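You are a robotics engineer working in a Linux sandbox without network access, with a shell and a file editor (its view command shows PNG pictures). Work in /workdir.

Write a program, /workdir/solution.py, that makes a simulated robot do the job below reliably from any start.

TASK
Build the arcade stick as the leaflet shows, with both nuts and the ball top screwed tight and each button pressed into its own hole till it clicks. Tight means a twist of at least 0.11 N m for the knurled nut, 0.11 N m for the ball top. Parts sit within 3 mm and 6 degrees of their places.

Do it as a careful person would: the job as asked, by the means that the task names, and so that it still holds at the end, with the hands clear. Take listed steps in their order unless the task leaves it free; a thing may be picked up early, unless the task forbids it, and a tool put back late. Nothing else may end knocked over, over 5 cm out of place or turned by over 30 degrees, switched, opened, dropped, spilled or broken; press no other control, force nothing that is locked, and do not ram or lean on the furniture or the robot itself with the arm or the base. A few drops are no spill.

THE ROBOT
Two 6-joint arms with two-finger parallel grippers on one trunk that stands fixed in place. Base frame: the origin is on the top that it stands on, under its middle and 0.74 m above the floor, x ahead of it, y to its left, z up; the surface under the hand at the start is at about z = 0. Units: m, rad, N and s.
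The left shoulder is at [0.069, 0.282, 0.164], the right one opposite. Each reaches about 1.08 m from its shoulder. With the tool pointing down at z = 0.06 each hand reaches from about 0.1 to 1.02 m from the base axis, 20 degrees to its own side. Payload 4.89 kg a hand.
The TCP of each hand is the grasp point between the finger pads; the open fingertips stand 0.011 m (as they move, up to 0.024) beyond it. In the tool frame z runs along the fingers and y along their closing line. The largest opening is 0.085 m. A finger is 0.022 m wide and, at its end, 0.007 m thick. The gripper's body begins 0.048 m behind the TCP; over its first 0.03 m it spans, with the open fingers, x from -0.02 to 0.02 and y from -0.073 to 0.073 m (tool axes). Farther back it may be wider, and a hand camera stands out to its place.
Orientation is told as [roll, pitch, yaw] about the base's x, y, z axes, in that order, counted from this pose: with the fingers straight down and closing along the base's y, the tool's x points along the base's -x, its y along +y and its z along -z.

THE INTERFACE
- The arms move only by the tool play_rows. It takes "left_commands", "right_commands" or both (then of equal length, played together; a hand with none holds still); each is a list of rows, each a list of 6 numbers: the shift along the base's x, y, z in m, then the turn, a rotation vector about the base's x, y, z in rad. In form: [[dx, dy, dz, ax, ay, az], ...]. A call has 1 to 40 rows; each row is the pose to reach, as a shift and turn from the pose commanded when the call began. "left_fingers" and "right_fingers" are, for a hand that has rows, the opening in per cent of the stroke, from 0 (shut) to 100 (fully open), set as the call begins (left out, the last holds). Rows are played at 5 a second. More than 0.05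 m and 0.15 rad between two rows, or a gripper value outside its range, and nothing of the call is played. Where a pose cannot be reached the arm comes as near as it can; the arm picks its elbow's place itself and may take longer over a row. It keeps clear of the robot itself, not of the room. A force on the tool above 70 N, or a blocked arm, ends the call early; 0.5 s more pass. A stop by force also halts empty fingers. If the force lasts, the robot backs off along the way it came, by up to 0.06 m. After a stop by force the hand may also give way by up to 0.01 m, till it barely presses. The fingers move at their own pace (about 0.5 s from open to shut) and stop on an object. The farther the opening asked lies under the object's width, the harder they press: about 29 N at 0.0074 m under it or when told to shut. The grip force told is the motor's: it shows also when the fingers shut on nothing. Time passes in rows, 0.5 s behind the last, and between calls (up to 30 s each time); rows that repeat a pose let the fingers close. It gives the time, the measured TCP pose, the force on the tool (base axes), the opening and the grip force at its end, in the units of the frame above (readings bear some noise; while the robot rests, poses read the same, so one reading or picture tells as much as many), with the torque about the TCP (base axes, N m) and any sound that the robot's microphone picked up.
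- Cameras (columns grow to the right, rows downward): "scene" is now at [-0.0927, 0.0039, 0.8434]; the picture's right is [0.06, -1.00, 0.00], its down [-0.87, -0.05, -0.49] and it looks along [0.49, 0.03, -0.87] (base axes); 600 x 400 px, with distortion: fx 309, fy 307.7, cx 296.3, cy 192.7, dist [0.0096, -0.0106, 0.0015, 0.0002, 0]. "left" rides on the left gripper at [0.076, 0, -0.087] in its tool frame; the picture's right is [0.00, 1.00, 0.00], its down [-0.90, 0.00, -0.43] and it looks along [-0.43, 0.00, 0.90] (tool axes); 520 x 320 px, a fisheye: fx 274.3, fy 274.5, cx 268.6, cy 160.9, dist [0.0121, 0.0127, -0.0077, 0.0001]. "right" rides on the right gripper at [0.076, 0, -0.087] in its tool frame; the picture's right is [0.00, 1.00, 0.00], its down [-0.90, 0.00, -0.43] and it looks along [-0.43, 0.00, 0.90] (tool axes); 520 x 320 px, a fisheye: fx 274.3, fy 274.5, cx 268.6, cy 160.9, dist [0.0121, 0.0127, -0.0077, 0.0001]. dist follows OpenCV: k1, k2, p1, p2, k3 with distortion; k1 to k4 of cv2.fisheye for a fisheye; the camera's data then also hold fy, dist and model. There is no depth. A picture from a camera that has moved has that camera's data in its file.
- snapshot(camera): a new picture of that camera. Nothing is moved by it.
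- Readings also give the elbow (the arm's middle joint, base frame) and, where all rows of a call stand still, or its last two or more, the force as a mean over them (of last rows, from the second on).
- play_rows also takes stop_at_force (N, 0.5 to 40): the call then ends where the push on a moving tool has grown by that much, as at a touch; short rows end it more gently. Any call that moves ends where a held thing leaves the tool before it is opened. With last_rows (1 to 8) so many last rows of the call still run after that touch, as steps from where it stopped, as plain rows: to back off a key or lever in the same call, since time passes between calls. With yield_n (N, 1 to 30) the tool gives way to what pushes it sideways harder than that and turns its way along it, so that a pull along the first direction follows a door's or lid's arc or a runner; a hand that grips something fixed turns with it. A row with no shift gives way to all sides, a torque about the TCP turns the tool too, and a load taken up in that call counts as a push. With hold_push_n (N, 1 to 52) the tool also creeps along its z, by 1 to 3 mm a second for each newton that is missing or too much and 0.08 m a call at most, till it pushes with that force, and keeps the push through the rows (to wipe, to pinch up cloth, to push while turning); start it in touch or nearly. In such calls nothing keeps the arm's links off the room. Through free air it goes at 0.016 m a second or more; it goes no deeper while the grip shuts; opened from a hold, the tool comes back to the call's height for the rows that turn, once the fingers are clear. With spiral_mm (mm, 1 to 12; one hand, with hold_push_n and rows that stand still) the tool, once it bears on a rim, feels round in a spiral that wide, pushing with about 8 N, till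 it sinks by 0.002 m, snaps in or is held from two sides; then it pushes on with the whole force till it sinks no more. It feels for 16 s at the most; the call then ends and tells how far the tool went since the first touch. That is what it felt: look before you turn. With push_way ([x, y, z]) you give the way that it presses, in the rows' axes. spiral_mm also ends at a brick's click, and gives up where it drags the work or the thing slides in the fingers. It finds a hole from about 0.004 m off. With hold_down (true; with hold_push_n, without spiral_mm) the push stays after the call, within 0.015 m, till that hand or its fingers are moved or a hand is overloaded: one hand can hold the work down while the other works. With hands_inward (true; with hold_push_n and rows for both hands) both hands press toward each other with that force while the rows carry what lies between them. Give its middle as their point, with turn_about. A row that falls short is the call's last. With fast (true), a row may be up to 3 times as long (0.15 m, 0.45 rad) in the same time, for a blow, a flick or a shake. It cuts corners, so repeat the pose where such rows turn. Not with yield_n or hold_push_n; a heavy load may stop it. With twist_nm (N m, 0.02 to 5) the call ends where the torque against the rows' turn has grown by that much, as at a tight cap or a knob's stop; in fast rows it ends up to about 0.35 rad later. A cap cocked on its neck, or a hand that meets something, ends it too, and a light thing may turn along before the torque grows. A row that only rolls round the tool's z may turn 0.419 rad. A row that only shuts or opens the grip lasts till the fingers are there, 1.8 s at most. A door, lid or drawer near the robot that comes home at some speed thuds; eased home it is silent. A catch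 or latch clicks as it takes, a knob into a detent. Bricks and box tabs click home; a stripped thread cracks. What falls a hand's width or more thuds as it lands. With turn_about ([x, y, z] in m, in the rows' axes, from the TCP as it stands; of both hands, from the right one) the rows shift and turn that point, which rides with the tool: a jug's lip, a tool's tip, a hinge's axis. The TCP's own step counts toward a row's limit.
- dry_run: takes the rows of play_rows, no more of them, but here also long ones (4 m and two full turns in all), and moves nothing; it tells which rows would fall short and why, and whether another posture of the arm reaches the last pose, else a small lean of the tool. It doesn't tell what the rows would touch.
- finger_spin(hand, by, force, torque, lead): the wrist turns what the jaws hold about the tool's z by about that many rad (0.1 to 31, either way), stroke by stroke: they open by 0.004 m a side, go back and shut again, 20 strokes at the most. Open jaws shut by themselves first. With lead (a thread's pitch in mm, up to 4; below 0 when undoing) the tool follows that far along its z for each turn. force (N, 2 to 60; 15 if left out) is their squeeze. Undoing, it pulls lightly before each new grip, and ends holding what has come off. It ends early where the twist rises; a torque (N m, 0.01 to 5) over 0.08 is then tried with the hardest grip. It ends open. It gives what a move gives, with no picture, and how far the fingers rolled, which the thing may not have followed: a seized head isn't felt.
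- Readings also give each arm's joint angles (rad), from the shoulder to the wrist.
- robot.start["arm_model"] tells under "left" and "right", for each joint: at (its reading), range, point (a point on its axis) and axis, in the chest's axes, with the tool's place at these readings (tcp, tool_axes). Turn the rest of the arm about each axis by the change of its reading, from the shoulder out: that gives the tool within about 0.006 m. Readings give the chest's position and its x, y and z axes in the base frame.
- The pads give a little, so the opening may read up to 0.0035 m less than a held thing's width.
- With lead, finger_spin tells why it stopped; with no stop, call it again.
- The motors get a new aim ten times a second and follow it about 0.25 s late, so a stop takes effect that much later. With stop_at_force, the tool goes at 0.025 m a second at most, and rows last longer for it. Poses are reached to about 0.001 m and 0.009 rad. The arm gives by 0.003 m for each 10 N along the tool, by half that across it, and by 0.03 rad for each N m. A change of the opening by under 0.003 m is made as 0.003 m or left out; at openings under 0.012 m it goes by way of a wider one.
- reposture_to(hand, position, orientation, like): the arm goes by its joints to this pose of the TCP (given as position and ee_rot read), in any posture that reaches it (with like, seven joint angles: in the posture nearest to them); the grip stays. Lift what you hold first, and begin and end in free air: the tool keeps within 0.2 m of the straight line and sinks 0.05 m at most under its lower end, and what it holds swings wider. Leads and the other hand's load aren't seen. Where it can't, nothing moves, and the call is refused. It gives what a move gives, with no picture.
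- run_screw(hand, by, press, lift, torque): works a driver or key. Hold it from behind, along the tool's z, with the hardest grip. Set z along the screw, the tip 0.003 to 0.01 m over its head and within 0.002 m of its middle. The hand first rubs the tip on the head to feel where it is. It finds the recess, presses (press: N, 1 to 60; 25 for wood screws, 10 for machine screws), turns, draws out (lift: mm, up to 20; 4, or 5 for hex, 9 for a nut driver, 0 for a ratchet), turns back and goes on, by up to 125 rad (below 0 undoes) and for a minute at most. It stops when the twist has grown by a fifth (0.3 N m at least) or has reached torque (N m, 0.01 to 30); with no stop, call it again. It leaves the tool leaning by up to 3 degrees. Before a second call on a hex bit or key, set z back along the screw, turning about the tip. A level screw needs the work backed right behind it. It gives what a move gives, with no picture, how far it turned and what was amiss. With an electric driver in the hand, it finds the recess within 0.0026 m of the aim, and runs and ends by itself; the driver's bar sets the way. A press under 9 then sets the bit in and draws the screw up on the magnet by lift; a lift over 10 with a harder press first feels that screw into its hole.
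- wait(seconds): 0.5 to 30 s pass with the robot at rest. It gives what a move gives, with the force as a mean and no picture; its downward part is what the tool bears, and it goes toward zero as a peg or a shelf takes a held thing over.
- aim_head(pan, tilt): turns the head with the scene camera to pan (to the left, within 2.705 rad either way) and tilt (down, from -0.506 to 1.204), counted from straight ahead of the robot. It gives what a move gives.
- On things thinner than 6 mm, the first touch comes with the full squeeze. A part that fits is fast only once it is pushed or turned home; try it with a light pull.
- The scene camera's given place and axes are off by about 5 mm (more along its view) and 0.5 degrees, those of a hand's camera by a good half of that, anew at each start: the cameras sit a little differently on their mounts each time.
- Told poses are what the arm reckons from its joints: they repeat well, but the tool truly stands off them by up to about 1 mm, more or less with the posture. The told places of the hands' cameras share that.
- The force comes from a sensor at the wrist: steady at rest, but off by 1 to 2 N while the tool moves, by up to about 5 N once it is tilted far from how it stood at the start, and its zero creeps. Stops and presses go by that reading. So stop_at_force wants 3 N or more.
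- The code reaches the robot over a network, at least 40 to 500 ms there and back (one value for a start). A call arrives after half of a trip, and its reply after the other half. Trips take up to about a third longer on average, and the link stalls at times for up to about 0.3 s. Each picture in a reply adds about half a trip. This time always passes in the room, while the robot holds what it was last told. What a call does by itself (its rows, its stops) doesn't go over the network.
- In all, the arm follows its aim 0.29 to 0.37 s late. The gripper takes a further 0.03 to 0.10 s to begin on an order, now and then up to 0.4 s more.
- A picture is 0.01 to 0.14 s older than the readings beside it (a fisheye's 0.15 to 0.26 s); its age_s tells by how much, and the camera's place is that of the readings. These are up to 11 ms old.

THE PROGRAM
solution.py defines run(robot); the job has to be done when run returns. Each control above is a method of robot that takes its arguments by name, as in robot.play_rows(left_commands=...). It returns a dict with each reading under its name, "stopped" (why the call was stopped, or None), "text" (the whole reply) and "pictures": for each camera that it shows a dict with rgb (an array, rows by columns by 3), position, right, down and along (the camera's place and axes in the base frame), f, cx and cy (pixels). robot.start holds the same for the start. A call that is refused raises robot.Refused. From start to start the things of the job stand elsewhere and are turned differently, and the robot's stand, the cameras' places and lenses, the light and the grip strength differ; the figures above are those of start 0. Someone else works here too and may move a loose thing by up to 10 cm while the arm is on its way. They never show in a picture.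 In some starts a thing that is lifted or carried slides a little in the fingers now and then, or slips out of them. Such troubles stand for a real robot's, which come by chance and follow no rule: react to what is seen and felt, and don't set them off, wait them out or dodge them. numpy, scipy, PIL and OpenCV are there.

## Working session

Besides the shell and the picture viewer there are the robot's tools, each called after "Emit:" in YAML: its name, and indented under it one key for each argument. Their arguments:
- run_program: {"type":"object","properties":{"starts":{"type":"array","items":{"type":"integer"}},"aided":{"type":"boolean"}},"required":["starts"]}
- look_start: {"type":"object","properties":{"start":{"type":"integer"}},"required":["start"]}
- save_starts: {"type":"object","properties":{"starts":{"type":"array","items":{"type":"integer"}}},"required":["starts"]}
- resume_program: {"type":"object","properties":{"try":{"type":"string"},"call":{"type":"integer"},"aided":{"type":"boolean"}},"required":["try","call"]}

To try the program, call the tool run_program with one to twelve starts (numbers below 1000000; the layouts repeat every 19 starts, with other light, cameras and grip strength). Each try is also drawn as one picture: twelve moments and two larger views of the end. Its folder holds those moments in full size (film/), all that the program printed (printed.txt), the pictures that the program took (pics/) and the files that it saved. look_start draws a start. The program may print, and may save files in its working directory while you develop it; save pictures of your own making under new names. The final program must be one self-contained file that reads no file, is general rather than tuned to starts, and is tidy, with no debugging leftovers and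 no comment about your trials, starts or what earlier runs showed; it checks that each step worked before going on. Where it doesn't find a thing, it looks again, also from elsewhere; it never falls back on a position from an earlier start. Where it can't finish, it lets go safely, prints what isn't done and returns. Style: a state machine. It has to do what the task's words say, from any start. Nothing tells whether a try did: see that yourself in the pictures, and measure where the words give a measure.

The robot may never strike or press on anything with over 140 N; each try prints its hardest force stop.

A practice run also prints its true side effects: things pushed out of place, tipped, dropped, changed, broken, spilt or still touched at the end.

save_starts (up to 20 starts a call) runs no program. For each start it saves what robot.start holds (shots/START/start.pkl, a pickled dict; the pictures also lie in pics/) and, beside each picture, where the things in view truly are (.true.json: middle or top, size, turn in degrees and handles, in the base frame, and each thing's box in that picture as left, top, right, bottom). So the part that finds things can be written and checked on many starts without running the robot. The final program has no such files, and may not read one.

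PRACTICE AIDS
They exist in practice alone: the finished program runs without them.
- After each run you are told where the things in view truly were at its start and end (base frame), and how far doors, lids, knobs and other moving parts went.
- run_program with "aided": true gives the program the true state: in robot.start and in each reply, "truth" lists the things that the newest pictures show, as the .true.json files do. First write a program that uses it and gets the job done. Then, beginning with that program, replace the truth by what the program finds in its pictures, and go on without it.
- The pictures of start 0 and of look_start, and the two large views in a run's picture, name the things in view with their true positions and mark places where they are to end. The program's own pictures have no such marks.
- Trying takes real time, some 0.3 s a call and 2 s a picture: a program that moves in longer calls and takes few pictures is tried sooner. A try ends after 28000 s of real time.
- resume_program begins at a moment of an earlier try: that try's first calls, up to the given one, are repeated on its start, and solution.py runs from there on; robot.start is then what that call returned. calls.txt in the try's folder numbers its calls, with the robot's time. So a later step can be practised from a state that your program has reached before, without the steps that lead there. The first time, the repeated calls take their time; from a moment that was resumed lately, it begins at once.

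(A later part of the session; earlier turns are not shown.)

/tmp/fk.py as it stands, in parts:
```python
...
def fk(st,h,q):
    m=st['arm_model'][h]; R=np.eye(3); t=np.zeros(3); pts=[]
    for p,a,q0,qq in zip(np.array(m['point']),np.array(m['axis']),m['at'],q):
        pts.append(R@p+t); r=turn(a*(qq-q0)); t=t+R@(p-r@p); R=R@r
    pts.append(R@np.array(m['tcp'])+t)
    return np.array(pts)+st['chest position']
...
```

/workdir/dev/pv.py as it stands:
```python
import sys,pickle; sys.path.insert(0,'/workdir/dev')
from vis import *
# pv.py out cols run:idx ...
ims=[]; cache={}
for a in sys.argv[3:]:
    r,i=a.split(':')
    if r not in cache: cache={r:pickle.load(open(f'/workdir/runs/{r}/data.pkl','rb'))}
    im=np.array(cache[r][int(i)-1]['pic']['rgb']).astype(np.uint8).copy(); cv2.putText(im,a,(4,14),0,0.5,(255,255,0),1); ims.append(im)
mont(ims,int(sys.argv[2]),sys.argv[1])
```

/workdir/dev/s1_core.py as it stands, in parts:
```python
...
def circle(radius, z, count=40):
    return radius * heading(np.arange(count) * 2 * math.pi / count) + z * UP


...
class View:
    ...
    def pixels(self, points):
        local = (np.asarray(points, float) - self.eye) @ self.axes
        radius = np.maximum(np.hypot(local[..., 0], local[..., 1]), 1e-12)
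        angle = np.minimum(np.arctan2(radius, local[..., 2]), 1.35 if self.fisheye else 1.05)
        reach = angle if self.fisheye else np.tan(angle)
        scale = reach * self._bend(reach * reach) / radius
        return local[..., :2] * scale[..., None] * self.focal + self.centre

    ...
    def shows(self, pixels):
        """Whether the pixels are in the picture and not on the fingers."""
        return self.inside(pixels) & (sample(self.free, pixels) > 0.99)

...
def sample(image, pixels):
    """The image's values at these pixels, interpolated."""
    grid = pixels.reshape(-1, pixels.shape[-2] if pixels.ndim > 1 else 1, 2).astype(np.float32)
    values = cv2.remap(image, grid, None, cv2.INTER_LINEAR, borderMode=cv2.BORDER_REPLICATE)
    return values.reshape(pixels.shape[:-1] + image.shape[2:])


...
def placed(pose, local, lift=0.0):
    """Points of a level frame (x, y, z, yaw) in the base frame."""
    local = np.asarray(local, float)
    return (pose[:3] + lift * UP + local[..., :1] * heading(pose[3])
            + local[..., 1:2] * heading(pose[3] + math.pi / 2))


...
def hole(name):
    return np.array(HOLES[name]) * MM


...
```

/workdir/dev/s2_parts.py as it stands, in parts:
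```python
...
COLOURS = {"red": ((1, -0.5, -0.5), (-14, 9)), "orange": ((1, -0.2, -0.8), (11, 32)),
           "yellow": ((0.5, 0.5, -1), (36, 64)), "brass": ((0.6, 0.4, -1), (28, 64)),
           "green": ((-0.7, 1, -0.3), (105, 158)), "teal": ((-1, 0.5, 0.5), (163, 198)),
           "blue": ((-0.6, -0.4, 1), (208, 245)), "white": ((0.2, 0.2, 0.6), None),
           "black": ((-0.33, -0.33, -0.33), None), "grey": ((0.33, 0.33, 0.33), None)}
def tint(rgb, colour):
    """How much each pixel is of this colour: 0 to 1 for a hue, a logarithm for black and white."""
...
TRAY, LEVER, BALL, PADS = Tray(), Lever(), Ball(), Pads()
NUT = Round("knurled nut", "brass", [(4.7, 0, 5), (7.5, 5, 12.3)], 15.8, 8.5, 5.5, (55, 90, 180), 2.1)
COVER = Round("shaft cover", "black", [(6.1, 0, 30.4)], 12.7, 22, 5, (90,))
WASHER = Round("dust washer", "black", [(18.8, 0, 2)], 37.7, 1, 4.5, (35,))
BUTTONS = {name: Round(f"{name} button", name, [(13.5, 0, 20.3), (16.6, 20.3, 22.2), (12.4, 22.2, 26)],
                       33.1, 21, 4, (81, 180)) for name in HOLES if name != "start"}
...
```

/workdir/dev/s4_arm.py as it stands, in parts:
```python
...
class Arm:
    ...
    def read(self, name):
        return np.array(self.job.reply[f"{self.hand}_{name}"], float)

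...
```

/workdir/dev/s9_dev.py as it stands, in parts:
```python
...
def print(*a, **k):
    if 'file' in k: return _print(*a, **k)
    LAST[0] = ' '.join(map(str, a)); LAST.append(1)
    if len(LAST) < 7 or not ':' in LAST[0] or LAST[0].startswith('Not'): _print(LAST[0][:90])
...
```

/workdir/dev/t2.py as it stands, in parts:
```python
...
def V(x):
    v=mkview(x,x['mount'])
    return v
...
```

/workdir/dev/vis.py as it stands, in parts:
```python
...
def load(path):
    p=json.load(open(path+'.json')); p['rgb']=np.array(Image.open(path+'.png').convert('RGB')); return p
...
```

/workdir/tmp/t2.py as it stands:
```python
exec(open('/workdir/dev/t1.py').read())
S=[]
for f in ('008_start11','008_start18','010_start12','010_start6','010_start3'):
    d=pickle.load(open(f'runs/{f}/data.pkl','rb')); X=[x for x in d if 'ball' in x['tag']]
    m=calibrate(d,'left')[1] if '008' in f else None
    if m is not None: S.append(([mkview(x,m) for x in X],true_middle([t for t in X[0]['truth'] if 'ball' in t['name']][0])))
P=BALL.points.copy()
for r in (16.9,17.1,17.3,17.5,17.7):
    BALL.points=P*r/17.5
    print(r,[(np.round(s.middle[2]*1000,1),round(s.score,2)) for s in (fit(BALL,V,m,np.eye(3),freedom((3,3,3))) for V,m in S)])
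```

```bash
cd /workdir; cat dev/s6_job.py | tail -n +331
```

```text
            progress.vain_grasps += [seen.middle] * 2
            raise Trouble(f"what was taken for the {seen.kind.name} is stuck")
        arm.move(arm.aim + 0.042 * UP, step=0.02)
        if seen.kind is BALL:
            return self.inspect
        return self.carry if seen.kind is WASHER or progress.plumb and is_square(arm.held) else self.set_down

    def inspect(self):
        """Shows the ball's underside to the other hand's camera, to see where its hole is."""
        arm, viewer, progress = self.arm, self.other(self.arm), self.progress
        side, meeting, found = arm.side * math.pi / 2, self.room.tray.middle + MEETING, []
        for attitude in (leaning(side, 1.1), leaning(-side, -0.35)):
            self.go(arm, meeting - attitude @ arm.held.middle, attitude)
            if not found:
                facing = leaning(side, -1.0)
                self.go(viewer, meeting + [0, -0.19 * arm.side, 0.01] - facing @ CAMERA_AT, facing, STROKE)
            for view in (viewer.look(), arm.look(past_load=False)):
                ball = fit(BALL, [view], arm.to_base(arm.held).middle, np.eye(3), freedom((4, 4, 4)), (12, 7, 4, 2, 2))
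                way_in, clear = ball_hole(view, ball.middle, arm.attitude[:, 1])
                found.append((clear * (ball.score > 0.35), len(found), -way_in @ arm.attitude))
            if max(found)[0] > CLEAR_HOLE:
                break
        viewer.move(viewer.aim + [0, -0.06 * arm.side, 0.03])
        self.park(viewer)
        clear, _, axis = max(found)
        progress.hole_seen = clear > CLEAR_HOLE
        arm.held = arm.held._replace(axes=upright_axes(axis if progress.hole_seen else UP))
        return self.carry if progress.hole_seen and progress.plumb and is_square(arm.held) else self.set_down

    def set_down(self):
        """Stands the part on a free spot, to take it again squarely; the washer is too thin for that."""
        arm, progress, kind = self.arm, self.progress, self.arm.held.kind
        for _ in range(3):
            pose, way = self.planner.best(arm, self.planner.set_downs(arm, progress.set_downs))
            arm.follow(way)
            points = swept(pose.position, pose.attitude, pose.opening)
            expected = crowding(self.planner.reliefs(), points)
            self.scan()
            if crowding(self.planner.reliefs(), points) < expected + 4:
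                break
        arm.reach_in(pose.position + 0.02 * pose.attitude[:, 2])
        arm.touch(pose.position, 3)
        left = arm.to_base(arm.held)
        self.let_go(pose.opening)
        arm.move(pose.position + APPROACH * pose.attitude[:, 2], step=0.02)
        if kind is BALL:
            progress.ball_axis = left.axes[:, 2] if left.axes[2, 2] < 0.9 else UP
            progress.shun = None if progress.hole_seen else pose.attitude[:, 1]
        self.room.loose.append(left._replace(score=0.9))
        progress.last_place = left.middle
        progress.set_downs.append(left.middle)
        if len(progress.set_downs) > MOST_REGRIPS:
            raise Trouble(f"the {kind.name} will not stand")
        return self.find

    # -- states: putting it in its place

    def carry(self):
        """Brings the part over its place; measures that place, and whether the part has slid in the fingers."""
        arm, step, before = self.arm, self.step, self.over_spot(0)
        attitude = self.working_attitude()
        position = self.over_spot(step.entry + 20) - attitude @ arm.held.middle
        self.go(arm, position + attitude[:, 0] * (0.03 if step.hole else 0.0), attitude, rises=7)
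        if not self.locate_case(arm.look()):
            next(self.case_views())
            self.go(arm, position, attitude, rises=7)
            arm.look()
        if apart(before, self.over_spot(0)) > 5 * MM:
            return self.carry
        seen = arm.load_seen()
        if seen.score > 0.35 and apart(seen.middle, arm.held.middle) > 2.5 * MM:
            print(f"carry: the {step.kind.name} has slid in the fingers")
            if step.kind is not WASHER:
                return self.set_down
            arm.held = seen
        return self.insert

    def insert(self):
        """Lowers the part onto or into its place, and checks by the depth that it went in."""
        arm, step, held = self.arm, self.step, self.arm.held
        attitude = arm.aim_attitude
        if step.kind is LEVER:
            yaw = math.atan2(*(attitude @ held.axes)[1::-1, 0])
            attitude = yawed(wrap(self.room.case[3] - yaw, math.pi)) @ attitude
        level = self.over_spot(0) - attitude @ held.middle
        lowest, inside = level[2] + step.lowest * MM, level[2] + step.inside * MM
        arm.move(at_height(level, arm.aim[2]), attitude, rest=0)
        arm.settle(level + (step.entry + 8) * MM * UP, attitude)
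        self.progress.placed, self.progress.fast, self.progress.turned = True, False, 0.0
        touched = arm.touch(at_height(level, lowest), step.push)
        if inside < arm.position[2] < level[2] + max(step.entry + 3, 12) * MM:
            arm.feel_around()
            inside += MM
            if not step.lead and lowest + 3 * MM < arm.position[2] < inside:
                arm.touch(at_height(arm.aim, lowest), step.push)
        height = arm.position[2]
        beside = not touched or height < lowest or apart(arm.position, level) > 3.5 * MM
        if height > inside or step.lead and beside:
            arm.move(at_height(arm.aim, level[2] + (step.entry + 20) * MM), step=0.01)
            raise Trouble(f"the {step.kind.name} stopped at {(height - level[2]) / MM:.1f} mm")
        self.progress.fast = touched and not step.lead and abs(height - level[2] - step.seat * MM) < 2 * MM
        return self.screw if step.lead else self.release

    def screw(self):
        """Turns the part on till it is tight."""
        arm, step, progress = self.arm, self.step, self.progress
        arm.held, height = None, arm.position[2]
        for _ in range(4):
            twist = TIGHT if progress.turned < THREAD_TURN[1] - 4 else LEAST_TIGHT
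            self.call("finger_spin", hand=arm.hand, by=31, lead=step.lead, torque=twist)
            arm.sync()
            rolled, text = float(self.reply["fingers rolled"]), self.reply["text"]
            progress.turned += rolled
            progress.fast = "rose to the torque" in text
            if progress.fast:
                arm.move(arm.aim + 0.04 * UP, step=0.02)
                return self.verify
            if "nothing" in text or progress.turned > 1.5 * THREAD_TURN[1]:
                break
            height -= min(rolled, THREAD_TURN[1] - progress.turned + rolled) * step.lead * MM / (2 * math.pi)
            if arm.position[2] < height - MM:
                arm.move(at_height(arm.aim, height))
        raise Trouble(f"the {step.kind.name} does not get tight")

    def release(self):
        arm = self.arm
        self.let_go(self.step.kind.width + 0.008)
        arm.move(arm.aim + (0.015 if self.step.hole else 0.05) * UP, step=0.02)
        return self.press if self.step.hole else self.slide_down if self.step.kind is WASHER else self.verify

    def slide_down(self):
        """Strokes down both sides of the cover, in case the washer has caught on it."""
        arm, opening = self.arm, COVER.width + 0.009
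        bottom = self.room.on_case([*self.spot, 0.007 + tip_depth(opening)])
        self.go(arm, bottom + 0.055 * UP, self.working_attitude(), opening, rises=3)
        arm.settle(bottom + 0.055 * UP, arm.aim_attitude)
        arm.touch(bottom, 8, 4 * MM)
        arm.move(bottom + 0.055 * UP, step=0.02)
        return self.verify

    def press(self):
        """Presses the button with the shut fingertips, harder and harder, till it clicks."""
        arm, name = self.arm, self.step.kind.name
        top = self.room.on_case([*self.spot, BUTTON_TOP + tip_depth(0.0)])
        arm.move(opening=0.0, rest=3)
        arm.settle(at_height(top, arm.aim[2]), arm.aim_attitude)
        free = arm.read("contact_force")
        if not arm.touch(top - 0.003 * UP, 3) or arm.position[2] > top[2] + 0.005:
            return self.missing
        while True:
            clicked = "snap" in self.reply["text"] or "click" in self.reply["text"]
            push = arm.read("contact_force") - free
            if clicked or push[2] > MOST_PUSH or self.reply["stopped"] and push[2] > 30 or arm.aim[2] < top[2] - 0.03:
                break
            arm.play([(arm.aim + at_height(push * 0.1 * MM, -2.5 * MM), arm.aim_attitude)])
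        proud = arm.position[2] - top[2]
        arm.follow(arm.line(at_height(arm.aim, top[2] + 0.03), arm.aim_attitude, 0.01))
        self.progress.fast = abs(proud) < 2 * MM and (clicked or push[2] > MOST_PUSH and proud < 0.8 * MM)
        if not self.progress.fast:
            raise Trouble(f"the {name} did not click home ({proud / MM:.1f} mm proud)")
        return self.verify

    def verify(self):
        """Looks, if need be from several sides, whether the part is at its place. For a plain part that
        the pictures do not show well, it will do that it was felt to come down on its seat."""
        step, kind, progress = self.step, self.step.kind, self.progress
        for view in self.case_views():
            if step.hole and (kind.colour == "black" or shows_colour(view, kind.colour, self.over_spot(-6))):
                return self.judge
            if not step.hole:
                most = 0.0 if kind is LEVER else (step.entry - step.seat) * MM
                progress.target = self.room.on_spot(view, kind, self.over_spot(step.seat), most)
                if progress.target or progress.is_screwed_home():
                    return self.judge
        return self.next_step if progress.fast and not (step.hole or step.lead) else self.missing

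    def judge(self):
        """Decides what is still to be done to a part that is at its place."""
        step, progress = self.step, self.progress
        progress.placed = True
        if step.hole:
            return self.next_step if progress.fast else self.reach_button
        if progress.is_screwed_home():
            return self.next_step
        down = progress.target.middle[2] < self.over_spot(step.seat + (6.0 if step.kind is COVER else 2.5))[2]
        if step.lead:
            return self.next_step if down and progress.fast else self.regrip
        return self.next_step if down else self.pick

    def next_step(self):
        """Books the step as done."""
        step, room = self.step, self.room
        if step.kind is LEVER and self.progress.target:
            self.shaft = localised(room.case, self.progress.target.middle)
        room.fitted.append((step.kind, np.array([*self.spot, step.seat * MM + step.kind.foot])))
        room.filled |= {step.hole} - {None}
        room.loose = [seen for seen in room.loose if not room.over_case(seen.middle)]
        self.steps.pop(0)
        room.mislaid, self.progress = room.mislaid if room.mislaid in self.wanted else None, Progress()
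        return self.find if self.steps else self.finish

    # -- states: trouble and the end

    def missing(self):
        """Turns to looking for a part that is not in its place, on the case too."""
        self.progress.placed = self.progress.fast = False
        self.progress.last_place, self.progress.lookouts, self.room.mislaid = self.over_spot(0), None, self.step.kind
        raise Trouble(f"the {self.step.kind.name} is not in its place")

    def reach_button(self):
        """Comes over a button that lies loose in its hole."""
        self.go(self.arm, self.room.on_case([*self.spot, 0.065]), self.working_attitude(), 0.0, rises=5)
        return self.press

    def regrip(self):
        """Comes down around a threaded part that is on but not home; one that jammed is undone first."""
        arm, step, kind, progress = self.arm, self.step, self.step.kind, self.progress
        tips = progress.target.middle[2] + kind.level - kind.reach
        position = at_height(self.over_spot(0), tips + tip_depth(kind.width))
        self.go(arm, position + 0.04 * UP, self.working_attitude(), kind.width + 0.012, rises=4)
        arm.reach_in(position)
        if not progress.fast:
            return self.screw
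        self.call("finger_spin", hand=arm.hand, by=-min(31.0, progress.turned + 2 * math.pi), lead=-step.lead, force=30)
        progress.fast, progress.turned = False, 0.0
        raise Trouble(f"the {kind.name} had jammed on its thread")

    def recover(self):
        """Gets the hand clear, and takes the work up again where that makes sense."""
        if self.room is None:
            return self.orient
        arm, progress = self.arm, self.progress
        for each in self.arms:
            each.sync()
        lost = arm.has_lost_hold()
        if lost:
            progress.last_place, progress.lookouts, self.room.mislaid = arm.position, None, arm.held.kind
            progress.placed, arm.held = apart(arm.position, self.over_spot(0)) < 0.04, None
        if not arm.held and arm.read("grip_force") > 5 and arm.width > 2 * MM:
            arm.set_fingers(arm.width + 0.008)
        if arm.aim[2] < 0.13:
            arm.touch(arm.aim + 0.04 * arm.aim_attitude[:, 2], 12, 5 * MM)
        if progress.troubles % 5 == 4:
            self.park(arm)
        if any(each.mount is None for each in self.arms):
            return self.calibrate
        if arm.held:
            progress.placed = False
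            self.park(self.other(arm))
            return self.carry if arm.held.kind is WASHER else self.set_down
        if progress.placed:
            return self.slide_down if self.step.kind is WASHER else self.verify
        return self.search if lost else self.find

    def put_away(self):
        if self.arm.held:
            self.set_down()

    def finish(self):
        """Puts down what is still held, takes the hands clear, and says what is left to do."""
        actions = [self.recover, self.put_away] * bool(self.steps)
        actions += [functools.partial(self.park, arm) for arm in (self.arm, self.other(self.arm))]
        for action in actions if self.room else ():
            try:
                action()
            except (Trouble, ValueError) as trouble:
                print(f"finish: {trouble}")
        left = ", ".join(kind.name for kind in self.wanted)
        print(f"Not done: {left}" if left else "The arcade stick is built.")


def run(robot):
    Job(robot).run()
```

```bash
cd /workdir; sed -n 1,70p dev/s2_parts.py; cat /tmp/fk.py; python3 dev/pv.py /tmp/a.png 2 038_start20023:102 038_start20023:103 038_start20023:104 038_start20023:105
```

```text
# ---------------------------------------------------------------- parts and how they look

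Sighting = namedtuple("Sighting", "kind middle axes score")

# Per colour: the mix of red, green and blue in which its edges are sought, and its hues (degrees).
COLOURS = {"red": ((1, -0.5, -0.5), (-14, 9)), "orange": ((1, -0.2, -0.8), (11, 32)),
           "yellow": ((0.5, 0.5, -1), (36, 64)), "brass": ((0.6, 0.4, -1), (28, 64)),
           "green": ((-0.7, 1, -0.3), (105, 158)), "teal": ((-1, 0.5, 0.5), (163, 198)),
           "blue": ((-0.6, -0.4, 1), (208, 245)), "white": ((0.2, 0.2, 0.6), None),
           "black": ((-0.33, -0.33, -0.33), None), "grey": ((0.33, 0.33, 0.33), None)}


def tint(rgb, colour):
    """How much each pixel is of this colour: 0 to 1 for a hue, a logarithm for black and white."""
    mix, hues = COLOURS[colour]
    if hues is None:
        return np.sign(mix[0]) * np.log(rgb @ np.abs(mix) + 15)
    hue, saturation, value = cv2.split(cv2.cvtColor(rgb, cv2.COLOR_RGB2HSV))
    within = (hues[1] - hues[0]) / 2 - np.abs(wrap(hue - sum(hues) / 2, 360))
    return np.clip(within / 4 + 0.5, 0, 1) * np.clip((saturation * value / (value + 12) - 0.28) / 0.15, 0, 1)


def loop_outline(view, points, order, keep=True, count=48):
    """Evenly spread points of a closed line, with their outward normals in the picture."""
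    pixels, following = view.pixels(points), np.roll(order, -1)
    sides = pixels[following] - pixels[order]
    lengths = np.linalg.norm(sides, axis=1) * keep + 1e-9
    marks = (np.arange(count) + 0.5) / count * lengths.sum()
    side = np.searchsorted(lengths.cumsum(), marks)
    share = ((lengths.cumsum()[side] - marks) / lengths[side])[:, None]
    normals = unit(sides[side, ::-1] * [1, -1])
    normals *= np.sign(((pixels[order[side]] - pixels.mean(0)) * normals).sum())
    return points[order[side]] * share + points[following[side]] * (1 - share), normals


def rectangle(half_x, half_y, z):
    """Points along a rectangle, and for each whether the side that begins there is clear of the corners."""
    corners = np.array([[half_x, half_y, z], [-half_x, half_y, z], [-half_x, -half_y, z], [half_x, -half_y, z]])
    points = np.vstack([np.linspace(a + 0.006 * unit(b - a), b - 0.006 * unit(b - a), 16)
                        for a, b in zip(corners, np.roll(corners, -1, 0))])
    return points, np.arange(64) % 16 < 15


class Round:
    """A kind of round part. In mm: its cylinders (radius, from, to) over its foot, its width between the
    pads, the level at which they hold it, how far the fingertips reach past that, and the radius of a bore
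    that shows dark. `tilts` are those, in degrees, at which it rests when it has toppled."""

    span = 0.014

    def __init__(self, name, colour, steps, width, level, reach, tilts=(), bore=0):
        steps = np.array(steps) * MM
        self.name, self.colour, self.tilts, self.bore = name, colour, np.radians(tilts), bore * MM
        self.radius, self.foot = steps[:, 0].max(), steps[:, 2].max() / 2
        self.width, self.level, self.reach = width * MM, level * MM - self.foot, reach * MM
        self.points = np.vstack([circle(step[0], z - self.foot) for step in steps for z in step[1:]])
        self.steps = np.arange(len(self.points)) // 80
        self.blocks = [self.points]

    def rest(self, axis):
        """How high the middle lies over the floor."""
        return -(self.points @ upright_axes(axis)[2]).min()

    def outline(self, view, middle, axes):
        """Points on the edges that the view should show, their normals and the sense of each edge."""
        points = middle + self.points @ axes.T
        order = cv2.convexHull(view.pixels(points).astype(np.float32), returnPoints=False)[:, 0]
        loops = [loop_outline(view, points, order, self.steps[order] == self.steps[np.roll(order, -1)])]
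__name__='x'
exec(open('/tmp/t6.py').read())
np.set_printoptions(precision=3,suppress=True)
def fk(st,h,q):
    m=st['arm_model'][h]; R=np.eye(3); t=np.zeros(3); pts=[]
    for p,a,q0,qq in zip(np.array(m['point']),np.array(m['axis']),m['at'],q):
        pts.append(R@p+t); r=turn(a*(qq-q0)); t=t+R@(p-r@p); R=R@r
    pts.append(R@np.array(m['tcp'])+t)
    return np.array(pts)+st['chest position']
def zoom(v,seen,n=260,half=28,txt=''):
    p=v.pixels(seen.middle); k=2*half
    im=cv2.resize(cv2.getRectSubPix(v.picture['rgb'],(k,k),tuple(map(float,p))),(n,n),interpolation=cv2.INTER_CUBIC)
    pts=seen.kind.outline(v,seen.middle,seen.axes)[0]
    for q in (v.pixels(pts)-p)*n/k+n/2: cv2.circle(im,tuple(map(int,q)),1,(255,0,0),-1)
    cv2.putText(im,txt,(2,12),0,0.4,(255,255,0),1); return im
```

View /tmp/a.png

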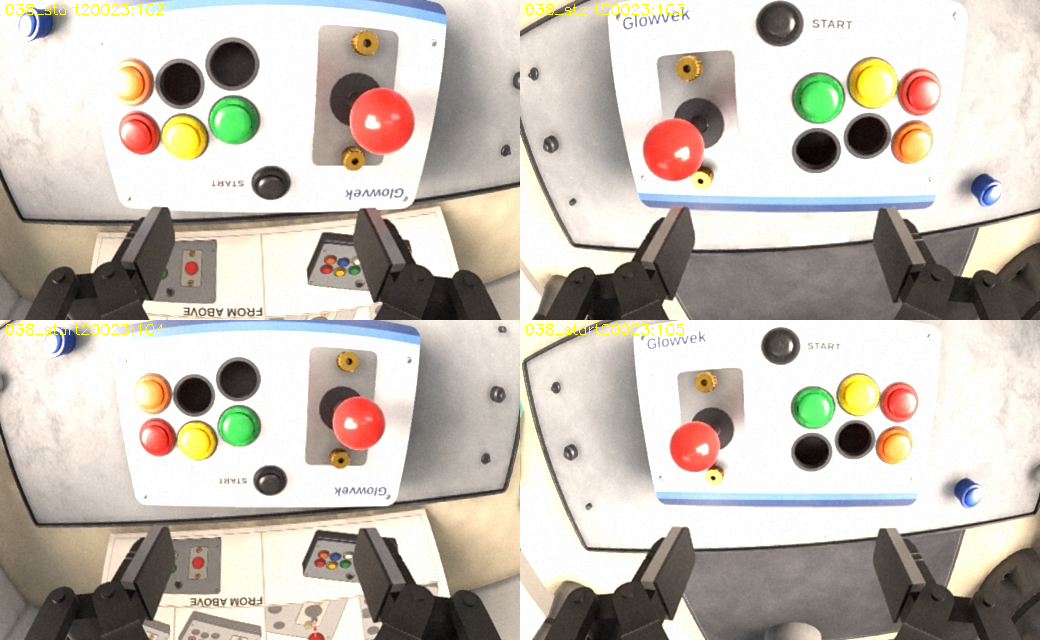

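```bash
cd /workdir; cat /tmp/t6.py; cat dev/s9_dev.py; cat dev/build.sh; cat dev/lg.sh
```

```text
exec(open('/workdir/dev/t2.py').read())
import types
def setup(r,i):
    d=pickle.load(open(f'runs/{r}/data.pkl','rb')); x=d[i]
    st=pickle.load(open(f'shots/{int(r.split("start")[1])%19}/start.pkl','rb'))
    job=types.SimpleNamespace(reply=st)
    arms=[Arm(job,h) for h in HANDS]
    for a in arms: a.can=lambda *a,**k: True
    room=Room(Sighting(TRAY,*x['tray'],1.0),x['case'],[a.shoulder for a in arms]); P=Planner(room,arms)
    for a in arms: a.aim,a.aim_attitude=P.home(a),np.eye(3)
    return d,room,arms,P
if __name__=='__main__':
    d,room,arms,P=setup('013_start18',58)
    s=Sighting(COVER,np.array([.2745,.1433,.0204]),np.eye(3),1.0)
    G=sorted(P.grasps(arms[0],s),key=lambda g:g.cost)
    for g in G[:5]: print(g.cost,g.position/MM,math.degrees(angle_between(g.attitude[:,2],UP)),P.allows(arms[0],g.position,g.attitude,APPROACH))
    print(arms[0].shoulder)
    for z in (0.03,0.05,0.07,0.09,0.11): print(z,P.intrusion(arms[0],at_height(s.middle,z),np.eye(3)))
    for i in (52,53,54): room.notice(V(d[i]),list(KINDS.values())[2:])
    for l in room.loose: print(l.kind.name,l.middle/MM,l.axes[:,2],l.score)


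# ---- dev logging
import pickle, time, traceback
np.set_printoptions(precision=1, suppress=True, linewidth=200)
OPT = dict(nospin=False, stop=None, first=0, drop={}, rdrop=(), seed=0)
#OPT
LAST = ['']
_print = print
def print(*a, **k):
    if 'file' in k: return _print(*a, **k)
    LAST[0] = ' '.join(map(str, a)); LAST.append(1)
    if len(LAST) < 7 or not ':' in LAST[0] or LAST[0].startswith('Not'): _print(LAST[0][:90])
class Dev(Job):
    def __init__(self, robot):
        self.log, self.state, self.dropped = [], '', set()
        self.out = open('log.txt', 'w')
        super().__init__(robot)
        self.rng = np.random.default_rng([OPT['seed'], int(abs(robot.start['left_position'][0] * 1e4)), int(robot.start['pictures']['scene']['rgb'].sum())])
    def say(self, *a): print(*a, file=self.out, flush=True)
    def truth(self, seen):
        T = [t for t in self.reply.get('truth') or [] if seen.kind.name.split()[0] in t['name'].split() and ('button' in t['name']) == ('button' in seen.kind.name)]
        if not T: return None, None
        t = min(T, key=lambda t: np.linalg.norm(seen.middle - t['centre']))
        return np.array(t['centre']) - UP * (0.0043 if seen.kind is LEVER else 0.0012 if seen.kind is BALL and t['tilt'] < 10 else 0.001 if 'button' in t['name'] else 0), t
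    def show(self, seen, base=None):
        m, t = self.truth(base or seen)
        return '%s %s ax %s s%.2f' % (seen.kind.name, seen.middle / MM, np.round(seen.axes[:, 2] * 100).astype(int), seen.score) + ('' if t is None else ' err %s tilt %s' % (((base or seen).middle - m) / MM, t['tilt']))
    def call(self, name, **kw):
        super().call(name, **kw)
        extra = [x for x in self.reply['text'].split('\n') if x and not x.startswith(('left', 'right', 'chest', 'head', 'time', 'stops so', 'truth', 'hardest'))]
        if name == 'finger_spin': extra = ['%s rolled %s' % ([e[:60] for e in extra if 'stopped' in e or 'heard' in e], self.reply['fingers rolled'])]
        text = '; '.join(extra)
        for a, b in (("the force on the tool changed by as much as was asked; the commanded pose now lies on the row's line, as far along as the tool got", "touch"), ('; the commanded pose is now the measured one', ''), ('stopped in ', ''), (' tool went since the first touch', ''), ('it sank and bears again, or is held from two sides', 'sank/held')): text = text.replace(a, b)
        if extra and name != 'snapshot':
            h = self.arm.hand
            self.say('   ', text[:200], 'z %.1f w %.1f F' % (self.reply[h + '_position'][2] / MM, self.reply[h + '_width'] / MM), np.array(self.reply[h + '_contact_force']))
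        if name == 'snapshot' and kw['camera'] != 'scene':
            cam = kw['camera']; a = self.arms[cam == 'right']
            self.log.append(dict(tag=self.state, kind=self.steps[0].kind.name if self.steps else '', hand=cam, pic=self.pictures[cam], pos=a.position, att=a.attitude, w=a.width, mount=a.mount, truth=self.reply.get('truth'), left=len(self.steps),
                held=[(b.hand, b.position, b.attitude, b.held.middle, b.held.axes) for b in self.arms if b.held], case=self.room and self.room.case, tray=self.room and self.room.tray[1:3], t=self.reply['time']))
    def examine(self, lead):
        seen = super().examine(lead)
        if seen is None: self.say('%d p%d refuted' % (N[0], len(self.log)), self.show(lead))
        return seen
    def advance(self, state):
        self.state = n = state.__name__; pr = self.progress; tr = pr.troubles; t0 = time.process_time()
        if n == 'find' and OPT['first'] and len(self.steps) == len(STEPS): self.steps = [STEPS[i] for i in OPT['first']]
        if n == 'screw' and OPT['nospin']:
            pr.fast, pr.turned, state = True, 37, self.release
        if n == OPT['stop']: return None
        key = (n, STEPS.index(self.step) if False else [i for i, s in enumerate(STEPS) if s is self.step][0]) if self.steps else None
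        if key in OPT['drop'] and key not in self.dropped:
            self.dropped.add(key); a = self.arm; off = OPT['drop'][key]
            def drop():
                if off is not None: self.go(a, a.aim + np.array(off) * MM, a.aim_attitude, rises=5)
                held = a.held; a.set_fingers(held.kind.width + 0.006); a.move(a.aim + 0.03 * UP); a.set_fingers(0.0); raise Trouble('TEST DROP at %s' % (a.position / MM))
            state = drop
        if key and key[0] == 'carry' and key[1] in OPT['rdrop'] and key not in self.dropped:
            self.dropped.add(key); a = self.arm
            def rdrop():
                att = self.working_attitude(); way = None
                for rise in range(7):
                    way = way or self.planner.route(a, self.over_spot(self.step.entry + 20 + 15 * rise) - att @ a.held.middle, att)
                k = int(self.rng.integers(0, max(1, int(len(way) * 0.8)))); w = a.held.kind.width + 0.012
                if k: a.play(way[:k])
                a.play(way[k:k + 4], w); a.sync(); a.move(a.aim + 0.03 * UP); a.set_fingers(0.0); raise Trouble('TEST DROP at %s' % (way[k][0] / MM))
            state = rdrop
        nxt = super().advance(state); a = self.arm; info = ''
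        try:
            if pr.troubles > tr: info = 'TROUBLE ' + LAST[0].split(':', 1)[-1][:110]
            elif n == 'calibrate': info = 'mount %s case %s' % (a.mount * 1000, self.room.case * 1000)
            elif n == 'survey': info = 'tray %s ' % (self.room.tray.middle / MM) + ' '.join('%s%.2f' % (s.kind.name[:3], s.score) for s in self.room.loose)
            elif n == 'find' and nxt in (self.pick, self.judge): info = self.show(pr.target)
            elif n == 'pick': info = 'w %.1f tilt %.0f held %s' % (a.width / MM, math.degrees(angle_between(a.attitude[:, 2], UP)), a.held.middle / MM)
            elif n == 'carry': now = a.load_seen(); info = 'w %.1f dx %.1f ' % (a.width / MM, (now.middle - a.held.middle)[0] / MM) + self.show(now, a.to_base(a.held)) + ' SLID' * (nxt == self.set_down)
            elif n == 'inspect': info = '%s ' % pr.hole_seen + self.show(a.held, a.to_base(a.held))
            elif n == 'judge' and nxt != self.next_step: info = nxt.__name__
            elif n == 'insert': info = 'z %.1f' % (a.position[2] / MM)
            elif n == 'set_down': info = 'at %s tilt %.0f' % (pr.last_place / MM, math.degrees(angle_between(a.attitude[:, 2], UP)))
            elif n == 'verify': info = nxt.__name__ + ('' if self.step.hole or not pr.target else ' ' + self.show(pr.target) + ' off %s turned %.0f' % ((pr.target.middle - self.over_spot(self.step.seat)) / MM, pr.turned))
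        except Exception: info = traceback.format_exc()[-200:]
        if info or n in ('press', 'finish'): self.say('%d t%.0f p%d c%.0f %s' % (N[0], self.reply['time'], len(self.log), time.process_time() - t0, n), info)
        return nxt
N = [0]
class Counted:
    def __init__(self, robot): self._r = robot
    def __getattr__(self, k):
        v = getattr(self._r, k)
        if k in ('start', 'Refused'): return v
        def f(**kw):
            N[0] += 1; return v(**kw)
        return f
def run(robot):
    job = Dev(Counted(robot))
    try: job.run()
    finally: pickle.dump(job.log, open('data.pkl', 'wb'))
#!/bin/sh
# build.sh            -> final;  build.sh dev "nospin=True" -> with logging
cd /workdir; cat dev/s1_core.py dev/s2_parts.py dev/s3_room.py dev/s4_arm.py dev/s5_plan.py dev/s6_job.py > solution.py
if [ "$1" = dev ]; then sed "s/^#OPT/OPT.update($2)/" dev/s9_dev.py >> solution.py; fi
python3 -m py_compile solution.py
#!/bin/sh
cut -c1-${4:-190} /workdir/runs/$1/log.txt | sed -n "${2:-1},${3:-999}p"
```

```bash
cd /workdir; cat dev/t2.py | head -30; cat > /tmp/o1.py <<'E'
exec(open('/tmp/fk.py').read())
d=pickle.load(open('runs/038_start20023/data.pkl','rb'))
for i in range(101,105):
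    x=d[i]; v=V(x)
    for name in ('orange','yellow','red','green','blue','white','start'):
        p=placed(x['case'],hole(name),0.008)
        rgb=sample(v.rgb,v.pixels(p+circle(0.007,0.0)))
        hsv=cv2.cvtColor(rgb[None],cv2.COLOR_RGB2HSV)[0]
        print(i,name,np.median(rgb,0),np.median(hsv,0), 'p85',np.percentile(v.rgb.min(2),85), 'tint', tint(rgb[None],name if name in COLOURS else 'black').mean())
E
python3 /tmp/o1.py
```

```text
import sys,pickle,time,glob; sys.path.insert(0,'/workdir/dev')
exec(''.join(open(f'/workdir/dev/{n}.py').read() for n in ('s1_core','s2_parts','s3_room','s4_arm','s5_plan','s6_job')))
from vis import mont
np.set_printoptions(precision=1, suppress=True, linewidth=200)
exec(open('/workdir/dev/t1.py').read().split("from vis import mont")[1])
KINDS={k.name:k for k in [LEVER,NUT,COVER,WASHER,BALL,*BUTTONS.values()]}
BASES=[np.array([0.06,0.42,0.164]),np.array([0.06,-0.42,0.164])]
def room_of(x):
    return Room(Sighting(TRAY,*x['tray'],1.0),x['case'],BASES)
def V(x):
    v=mkview(x,x['mount'])
    return v
def truths(x,kind): return [t for t in x['truth'] or [] if kind_of(t) is kind and ('button' in t['name'])==('button' in kind.name)]
101 orange [255.    252.537 192.652] [ 52.823   0.245 255.   ] p85 254.0 tint 0.0
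101 yellow [254.452 254.355 104.188] [ 60.      0.591 254.598] p85 254.0 tint 0.9348543
101 red [254.172 119.346 103.408] [  6.023   0.593 254.172] p85 254.0 tint 0.65599525
101 green [ 88.569 250.542 111.896] [128.075   0.642 250.542] p85 254.0 tint 1.0
101 blue [30.746 20.614 19.264] [ 7.924  0.381 30.746] p85 254.0 tint 0.0
101 white [45.799 41.282 40.221] [16.754  0.125 45.799] p85 254.0 tint 4.020721133620647
101 start [76.49  69.88  65.988] [22.979  0.141 76.49 ] p85 254.0 tint -4.495633217843564
102 orange [254.376 224.182 126.055] [ 45.812   0.504 254.376] p85 254.0 tint 0.0
102 yellow [254.52 254.25 114.33] [ 59.978   0.55  254.723] p85 254.0 tint 0.71324813
102 red [254.533 160.943 144.329] [  9.153   0.432 254.533] p85 254.0 tint 0.47537604
102 green [100.072 252.979 118.062] [127.004   0.605 252.979] p85 254.0 tint 1.0
102 blue [24.406 14.574 13.812] [11.415  0.463 24.406] p85 254.0 tint 0.0
102 white [15.599  8.34   7.499] [13.559  0.509 15.599] p85 254.0 tint 3.2049996141970594
102 start [91.285 84.297 80.758] [21.408  0.12  91.285] p85 254.0 tint -4.6869215987657995
103 orange [255.    238.222 150.647] [ 50.398   0.409 255.   ] p85 252.0 tint 0.0
103 yellow [253.912 254.114 101.729] [ 60.033   0.599 254.312] p85 252.0 tint 0.93698245
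103 red [253.863 108.815  94.305] [  5.646   0.627 253.863] p85 252.0 tint 0.70373976
103 green [ 91.404 249.463 112.568] [127.817   0.632 249.463] p85 252.0 tint 1.0
103 blue [27.922 18.128 15.212] [13.603  0.433 27.922] p85 252.0 tint 0.0
103 white [46.628 40.239 40.293] [15.118  0.148 46.628] p85 252.0 tint 4.003925942033713
103 start [76.08  71.538 68.984] [23.018  0.13  76.08 ] p85 252.0 tint -4.55594295619187
104 orange [254.503 234.949 128.492] [ 51.427   0.489 254.503] p85 254.0 tint 0.0
104 yellow [254.479 254.377 117.312] [ 60.      0.539 254.738] p85 254.0 tint 0.7343081
104 red [254.601 140.693 124.912] [  7.502   0.51  254.601] p85 254.0 tint 0.5606727
104 green [108.747 253.986 127.154] [127.649   0.573 253.986] p85 254.0 tint 0.9828545
104 blue [24.1   12.767 10.756] [ 7.578  0.542 24.1  ] p85 254.0 tint 0.0
104 white [21.698 10.959  9.533] [10.179  0.494 21.698] p85 254.0 tint 3.3637393966579934
104 start [95.811 88.651 82.955] [24.232  0.118 95.811] p85 254.0 tint -4.735306920533953
```

```bash
cd /workdir; cat /tmp/col_collect.py; cat /tmp/col2.py; ls runs | wc -l; ls runs | tail -50 | tr '\n' ' '; ls runs/038_start20023
```

```text
exec(open('/tmp/fk.py').read())
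import re
NAMES={k.name:k for k in [NUT,COVER,WASHER,BALL,*BUTTONS.values()]}
out=[]; bal={}
for f in sorted(glob.glob('runs/0[123]*/log.txt')):
    r=f.split('/')[1]
    if r[:3]<'017' or r[:3] in('025','027','028','018','019','020','021'): continue
    try: d=pickle.load(open(f'runs/{r}/data.pkl','rb'))
    except Exception: continue
    L=[l for l in open(f) if not l.startswith(' ')]
    for h in HANDS:
        X=[x for x in d if x['tag']=='calibrate' and x['hand']==h]; after=[x for x in d if x['tag']=='survey' and x['hand']==h]
        if not X or not after: continue
        pose=after[0]['case']; pts=placed(pose,np.array([(x,y) for x in np.arange(-120,121,10) for y in np.arange(-45,76,10)])*MM)
        c=[]
        for x in X:
            v=View(x['pic'],after[0]['mount']); p=v.pixels(pts); rgb=sample(v.rgb,p)[v.inside(p)]
            ok=(rgb.max(1)<250)&(rgb.min(1)>np.percentile(rgb.min(1),40))
            c.append(rgb[ok])
        c=np.vstack(c)
        med=np.median([np.median(np.asarray(x['pic']['rgb'],float).reshape(-1,3)[::7]/(np.asarray(x['pic']['rgb'],float).reshape(-1,3)[::7].mean(1,keepdims=True)+1),0) for x in X],0)
        bal[r,h]=(np.median(c/c.mean(1,keepdims=True),0) if len(c) else None,len(c),med)
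    for k,l in enumerate(L):
        m=re.search(r' p(\d+) (?:c\d+ )?(find|verify judge) ([a-z ]+?) \[(.*?)\] ax \[(.*?)\] s([\d.]+)',l)
        if not m or m[3] not in NAMES: continue
        nxt=L[k+1] if k+1<len(L) else ''
        if m[2]=='find' and ' pick w ' not in nxt: continue
        i=int(m[1]); kind=NAMES[m[3]]
        seen=Sighting(kind,np.array(m[4].split(),float)*MM,upright_axes(unit(np.array(m[5].split(),float))),1)
        for j in range(i-1,i-(4 if m[2]=='find' else 2),-1):
            if d[j]['tag']!=d[i-1]['tag'] or d[j]['hand']!=d[i-1]['hand']: break
            v=V(d[j]); points=kind.outline(v,seen.middle,seen.axes)[0]; px=v.pixels(points[:48])
            if v.shows(px).mean()<.9: continue
            rings=px.mean(0)+(px-px.mean(0))*np.array([0.45,0.6,0.75,1.35])[:,None,None]
            im=v.rgb.reshape(-1,3)[::11]
            out.append(dict(r=r,h=d[j]['hand'],j=j,kind=m[3],tag=m[2],rgb=sample(v.rgb,rings),up=seen.axes[2,2]>.9,med=np.median(im/(im.mean(1,keepdims=True)+1),0)))
pickle.dump((out,bal),open('/tmp/col.pkl','wb')); print(len(out),len(bal))
exec(open('/tmp/fk.py').read())
out,bal=pickle.load(open('/tmp/col.pkl','rb'))
NAMES={k.name:k for k in [NUT,COVER,WASHER,BALL,*BUTTONS.values()]}
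B=np.array([b[0] for b in bal.values() if b[0] is not None]); print('panel',len(B),B.mean(0),B.std(0),B.min(0),B.max(0), 'n min',min(b[1] for b in bal.values()))
Md=np.array([b[2] for b in bal.values()]); print('median',Md.mean(0),Md.std(0)); print('7600',bal['030_start7600','left'])
for mode in ('raw','panel','med','pic'):
  print(mode)
  for key in sorted({(o['kind'],o['tag']) for o in out}):
    kind=NAMES[key[0]]; a=[];b=[]
    for o in out:
        if (o['kind'],o['tag'])!=key: continue
        g=bal[o['r'],o['h']]
        gain={'raw':1,'panel':B.mean(0)/g[0] if g[0] is not None else 1,'med':Md.mean(0)/g[2],'pic':Md.mean(0)/o['med']}[mode]
        rgb=(o['rgb']*gain).astype(np.float32); sh=tint(rgb,kind.colour)
        if COLOURS[kind.colour][1]:
            hue=cv2.cvtColor(rgb[:3],cv2.COLOR_RGB2HSV)[...,0]; a.append(np.median(wrap(hue-100,360)+100)); b.append(sh[:3].mean())
        else:
            a.append(np.median(np.ptp(rgb[:3],axis=-1)/(rgb[:3].max(-1)+20))); b.append(np.mean(np.median(sh[:3],axis=0)>sh[3]+0.12))
    print('  %-28s %4d'%(' '.join(key),len(a)),np.percentile(a,[0,2,50,98,100]).round(2),COLOURS[kind.colour][1],np.percentile(b,[0,2,10,50]).round(2))
158
027_start15 028_start7 029_start5700 029_start5701 029_start5702 029_start5703 029_start5704 029_start5707 029_start5709 029_start5711 029_start5713 029_start5715 029_start5717 029_start5718 030_start5718 030_start7600 030_start7603 030_start7605 030_start7606 030_start7608 030_start7610 030_start7612 030_start7613 030_start7614 030_start7616 030_start7618 037_start20004 037_start20006 037_start20025 037_start20038 037_start20040 037_start20044 037_start20046 037_start20058 037_start20063 037_start20077 037_start20099 037_start20115 038_start20006 038_start20012 038_start20014 038_start20023 038_start20040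 038_start20041 038_start20068 038_start20088 038_start20093 038_start20101 038_start20107 038_start20110 calls.txt
data.pkl
film
film.png
log.txt
pics
printed.txt
solution.py
```

```bash
cd /workdir; timeout 550 python3 /tmp/col_collect.py; cat > /tmp/col3.py <<'E'
exec(open('/tmp/fk.py').read())
out,bal=pickle.load(open('/tmp/col.pkl','rb'))
NAMES={k.name:k for k in [NUT,COVER,WASHER,BALL,*BUTTONS.values()]}
for name in NAMES:
    kind=NAMES[name]
    if not COLOURS[kind.colour][1]: continue
    O=[o for o in out if o['kind']==name and o['tag']=='find']
    clip=np.array([(o['rgb'][:3].max(-1)>248).mean() for o in O])
    own=np.array([tint(o['rgb'].astype(np.float32),kind.colour)[:3].mean() for o in O])
    print(name,len(O),'clip',np.percentile(clip,[50,90,98,100]).round(2),'own',np.percentile(own,[0,1,2,10,50]).round(2))
    for c in ('red','orange','yellow','green','blue'):
        if c!=kind.colour:
            r=np.array([tint(o['rgb'].astype(np.float32),c)[:3].mean() for o in O])
            if r.max()>0.1 and kind is not NUT: print('     as',c,np.percentile(r,[50,90,98,100]).round(2),[(O[i]['r'],O[i]['j']) for i in np.argsort(-r)[:3]])
E
python3 /tmp/col3.py
```

```text
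4927 164
knurled nut 831 clip [0.   0.2  0.79 0.94] own [0.   0.   0.16 0.99 1.  ]
ball top 617 clip [0.02 0.35 0.63 0.89] own [0.51 0.9  0.92 0.95 0.98]
green button 321 clip [0.   0.   0.02 0.07] own [0.63 0.67 0.73 0.88 0.98]
yellow button 252 clip [0.03 0.8  0.94 0.99] own [0.63 0.79 0.86 0.95 1.  ]
red button 453 clip [0.   0.25 0.83 0.92] own [0.78 0.86 0.89 0.95 1.  ]
blue button 291 clip [0.   0.07 0.33 0.74] own [0.74 0.87 0.88 0.93 0.99]
orange button 258 clip [0.   0.36 0.76 0.98] own [0.68 0.82 0.89 0.97 1.  ]
```

```bash
cd /workdir; cat > /tmp/o2.py <<'E'
exec(open('/tmp/fk.py').read())
order=("red", "yellow", "green", "start", "orange", "blue", "white")
F={n:[] for n in order}; Em={n:[] for n in order}
for f in sorted(glob.glob('runs/0[23]*/log.txt')):
    r=f.split('/')[1]
    if r[:3] not in('023','029','030','037','038'): continue
    try: d=pickle.load(open(f'runs/{r}/data.pkl','rb'))
    except Exception: continue
    for x in d:
        if x['tag']!='verify' or x['left']>7: continue
        v=V(x); k=7-x['left']; p85=np.percentile(v.rgb.min(2),85)
        for j,n in enumerate(order):
            px=v.pixels(placed(x['case'],hole(n),0.008)+circle(0.007,0.0))
            if v.shows(px).mean()<1: continue
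            val=np.median(sample(v.rgb,px).max(1))/p85
            (F if j<=k else Em)[n].append((val,r))
for n in order:
    print(n,'filled',np.percentile([a for a,b in F[n]],[0,1,5,50]).round(2),min(F[n])[1],'empty',np.percentile([a for a,b in Em[n]] or [0],[50,95,99,100]).round(2), max(Em[n] or [(0,0)])[1])
E
python3 /tmp/o2.py
cat > /tmp/col3.py <<'E'
exec(open('/tmp/fk.py').read())
out,bal=pickle.load(open('/tmp/col.pkl','rb'))
NAMES={k.name:k for k in [NUT,COVER,WASHER,BALL,*BUTTONS.values()]}
def share(o,c):
    rgb=o['rgb'].astype(np.float32)[:3]
    return np.average(tint(rgb,c),weights=np.where(rgb.max(-1)>245,0.1,1))
for name in NAMES:
    kind=NAMES[name]
    if not COLOURS[kind.colour][1]: continue
    O=[o for o in out if o['kind']==name and o['tag']=='find']
    own=np.array([share(o,kind.colour) for o in O])
    print(name,len(O),'own',np.percentile(own,[0,1,2,10,50]).round(2))
    for c in ('red','orange','yellow','green','blue'):
        if c!=kind.colour:
            r=np.array([share(o,c) for o in O])
            if r.max()>0.1 and kind is not NUT: print('     as',c,np.percentile(r,[50,90,98,100]).round(2),[(O[i]['r'],O[i]['j']) for i in np.argsort(-r)[:3]])
E
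python3 /tmp/col3.py
```

```text
red filled [0.97 0.99 1.   1.14] 037_start20038 empty [0. 0. 0. 0.] 0
yellow filled [1.   1.   1.02 1.2 ] 038_start20023 empty [0.08 0.12 0.13 0.14] 029_start5704
green filled [0.75 0.75 0.79 0.84] 037_start20115 empty [0.13 0.21 0.23 0.23] 038_start20040
start filled [0.21 0.22 0.25 0.28] 037_start20099 empty [0.09 0.14 0.17 0.18] 037_start20046
orange filled [1.   1.   1.01 1.21] 023_start3805 empty [0.07 0.12 0.14 0.14] 037_start20025
blue filled [0.96 0.96 0.97 1.05] 037_start20115 empty [0.16 0.25 0.27 0.27] 038_start20040
white filled [1.   1.04 1.09 1.23] 023_start3805 empty [0.19 0.27 0.29 0.3 ] 038_start20040
knurled nut 831 own [0.   0.   0.26 0.99 1.  ]
ball top 617 own [0.51 0.93 0.95 0.98 1.  ]
green button 321 own [0.63 0.67 0.73 0.88 0.98]
yellow button 252 own [0.63 0.89 0.9  0.97 1.  ]
red button 453 own [0.84 0.9  0.91 0.97 1.  ]
blue button 291 own [0.84 0.88 0.89 0.95 0.99]
orange button 258 own [0.79 0.89 0.94 0.99 1.  ]
```

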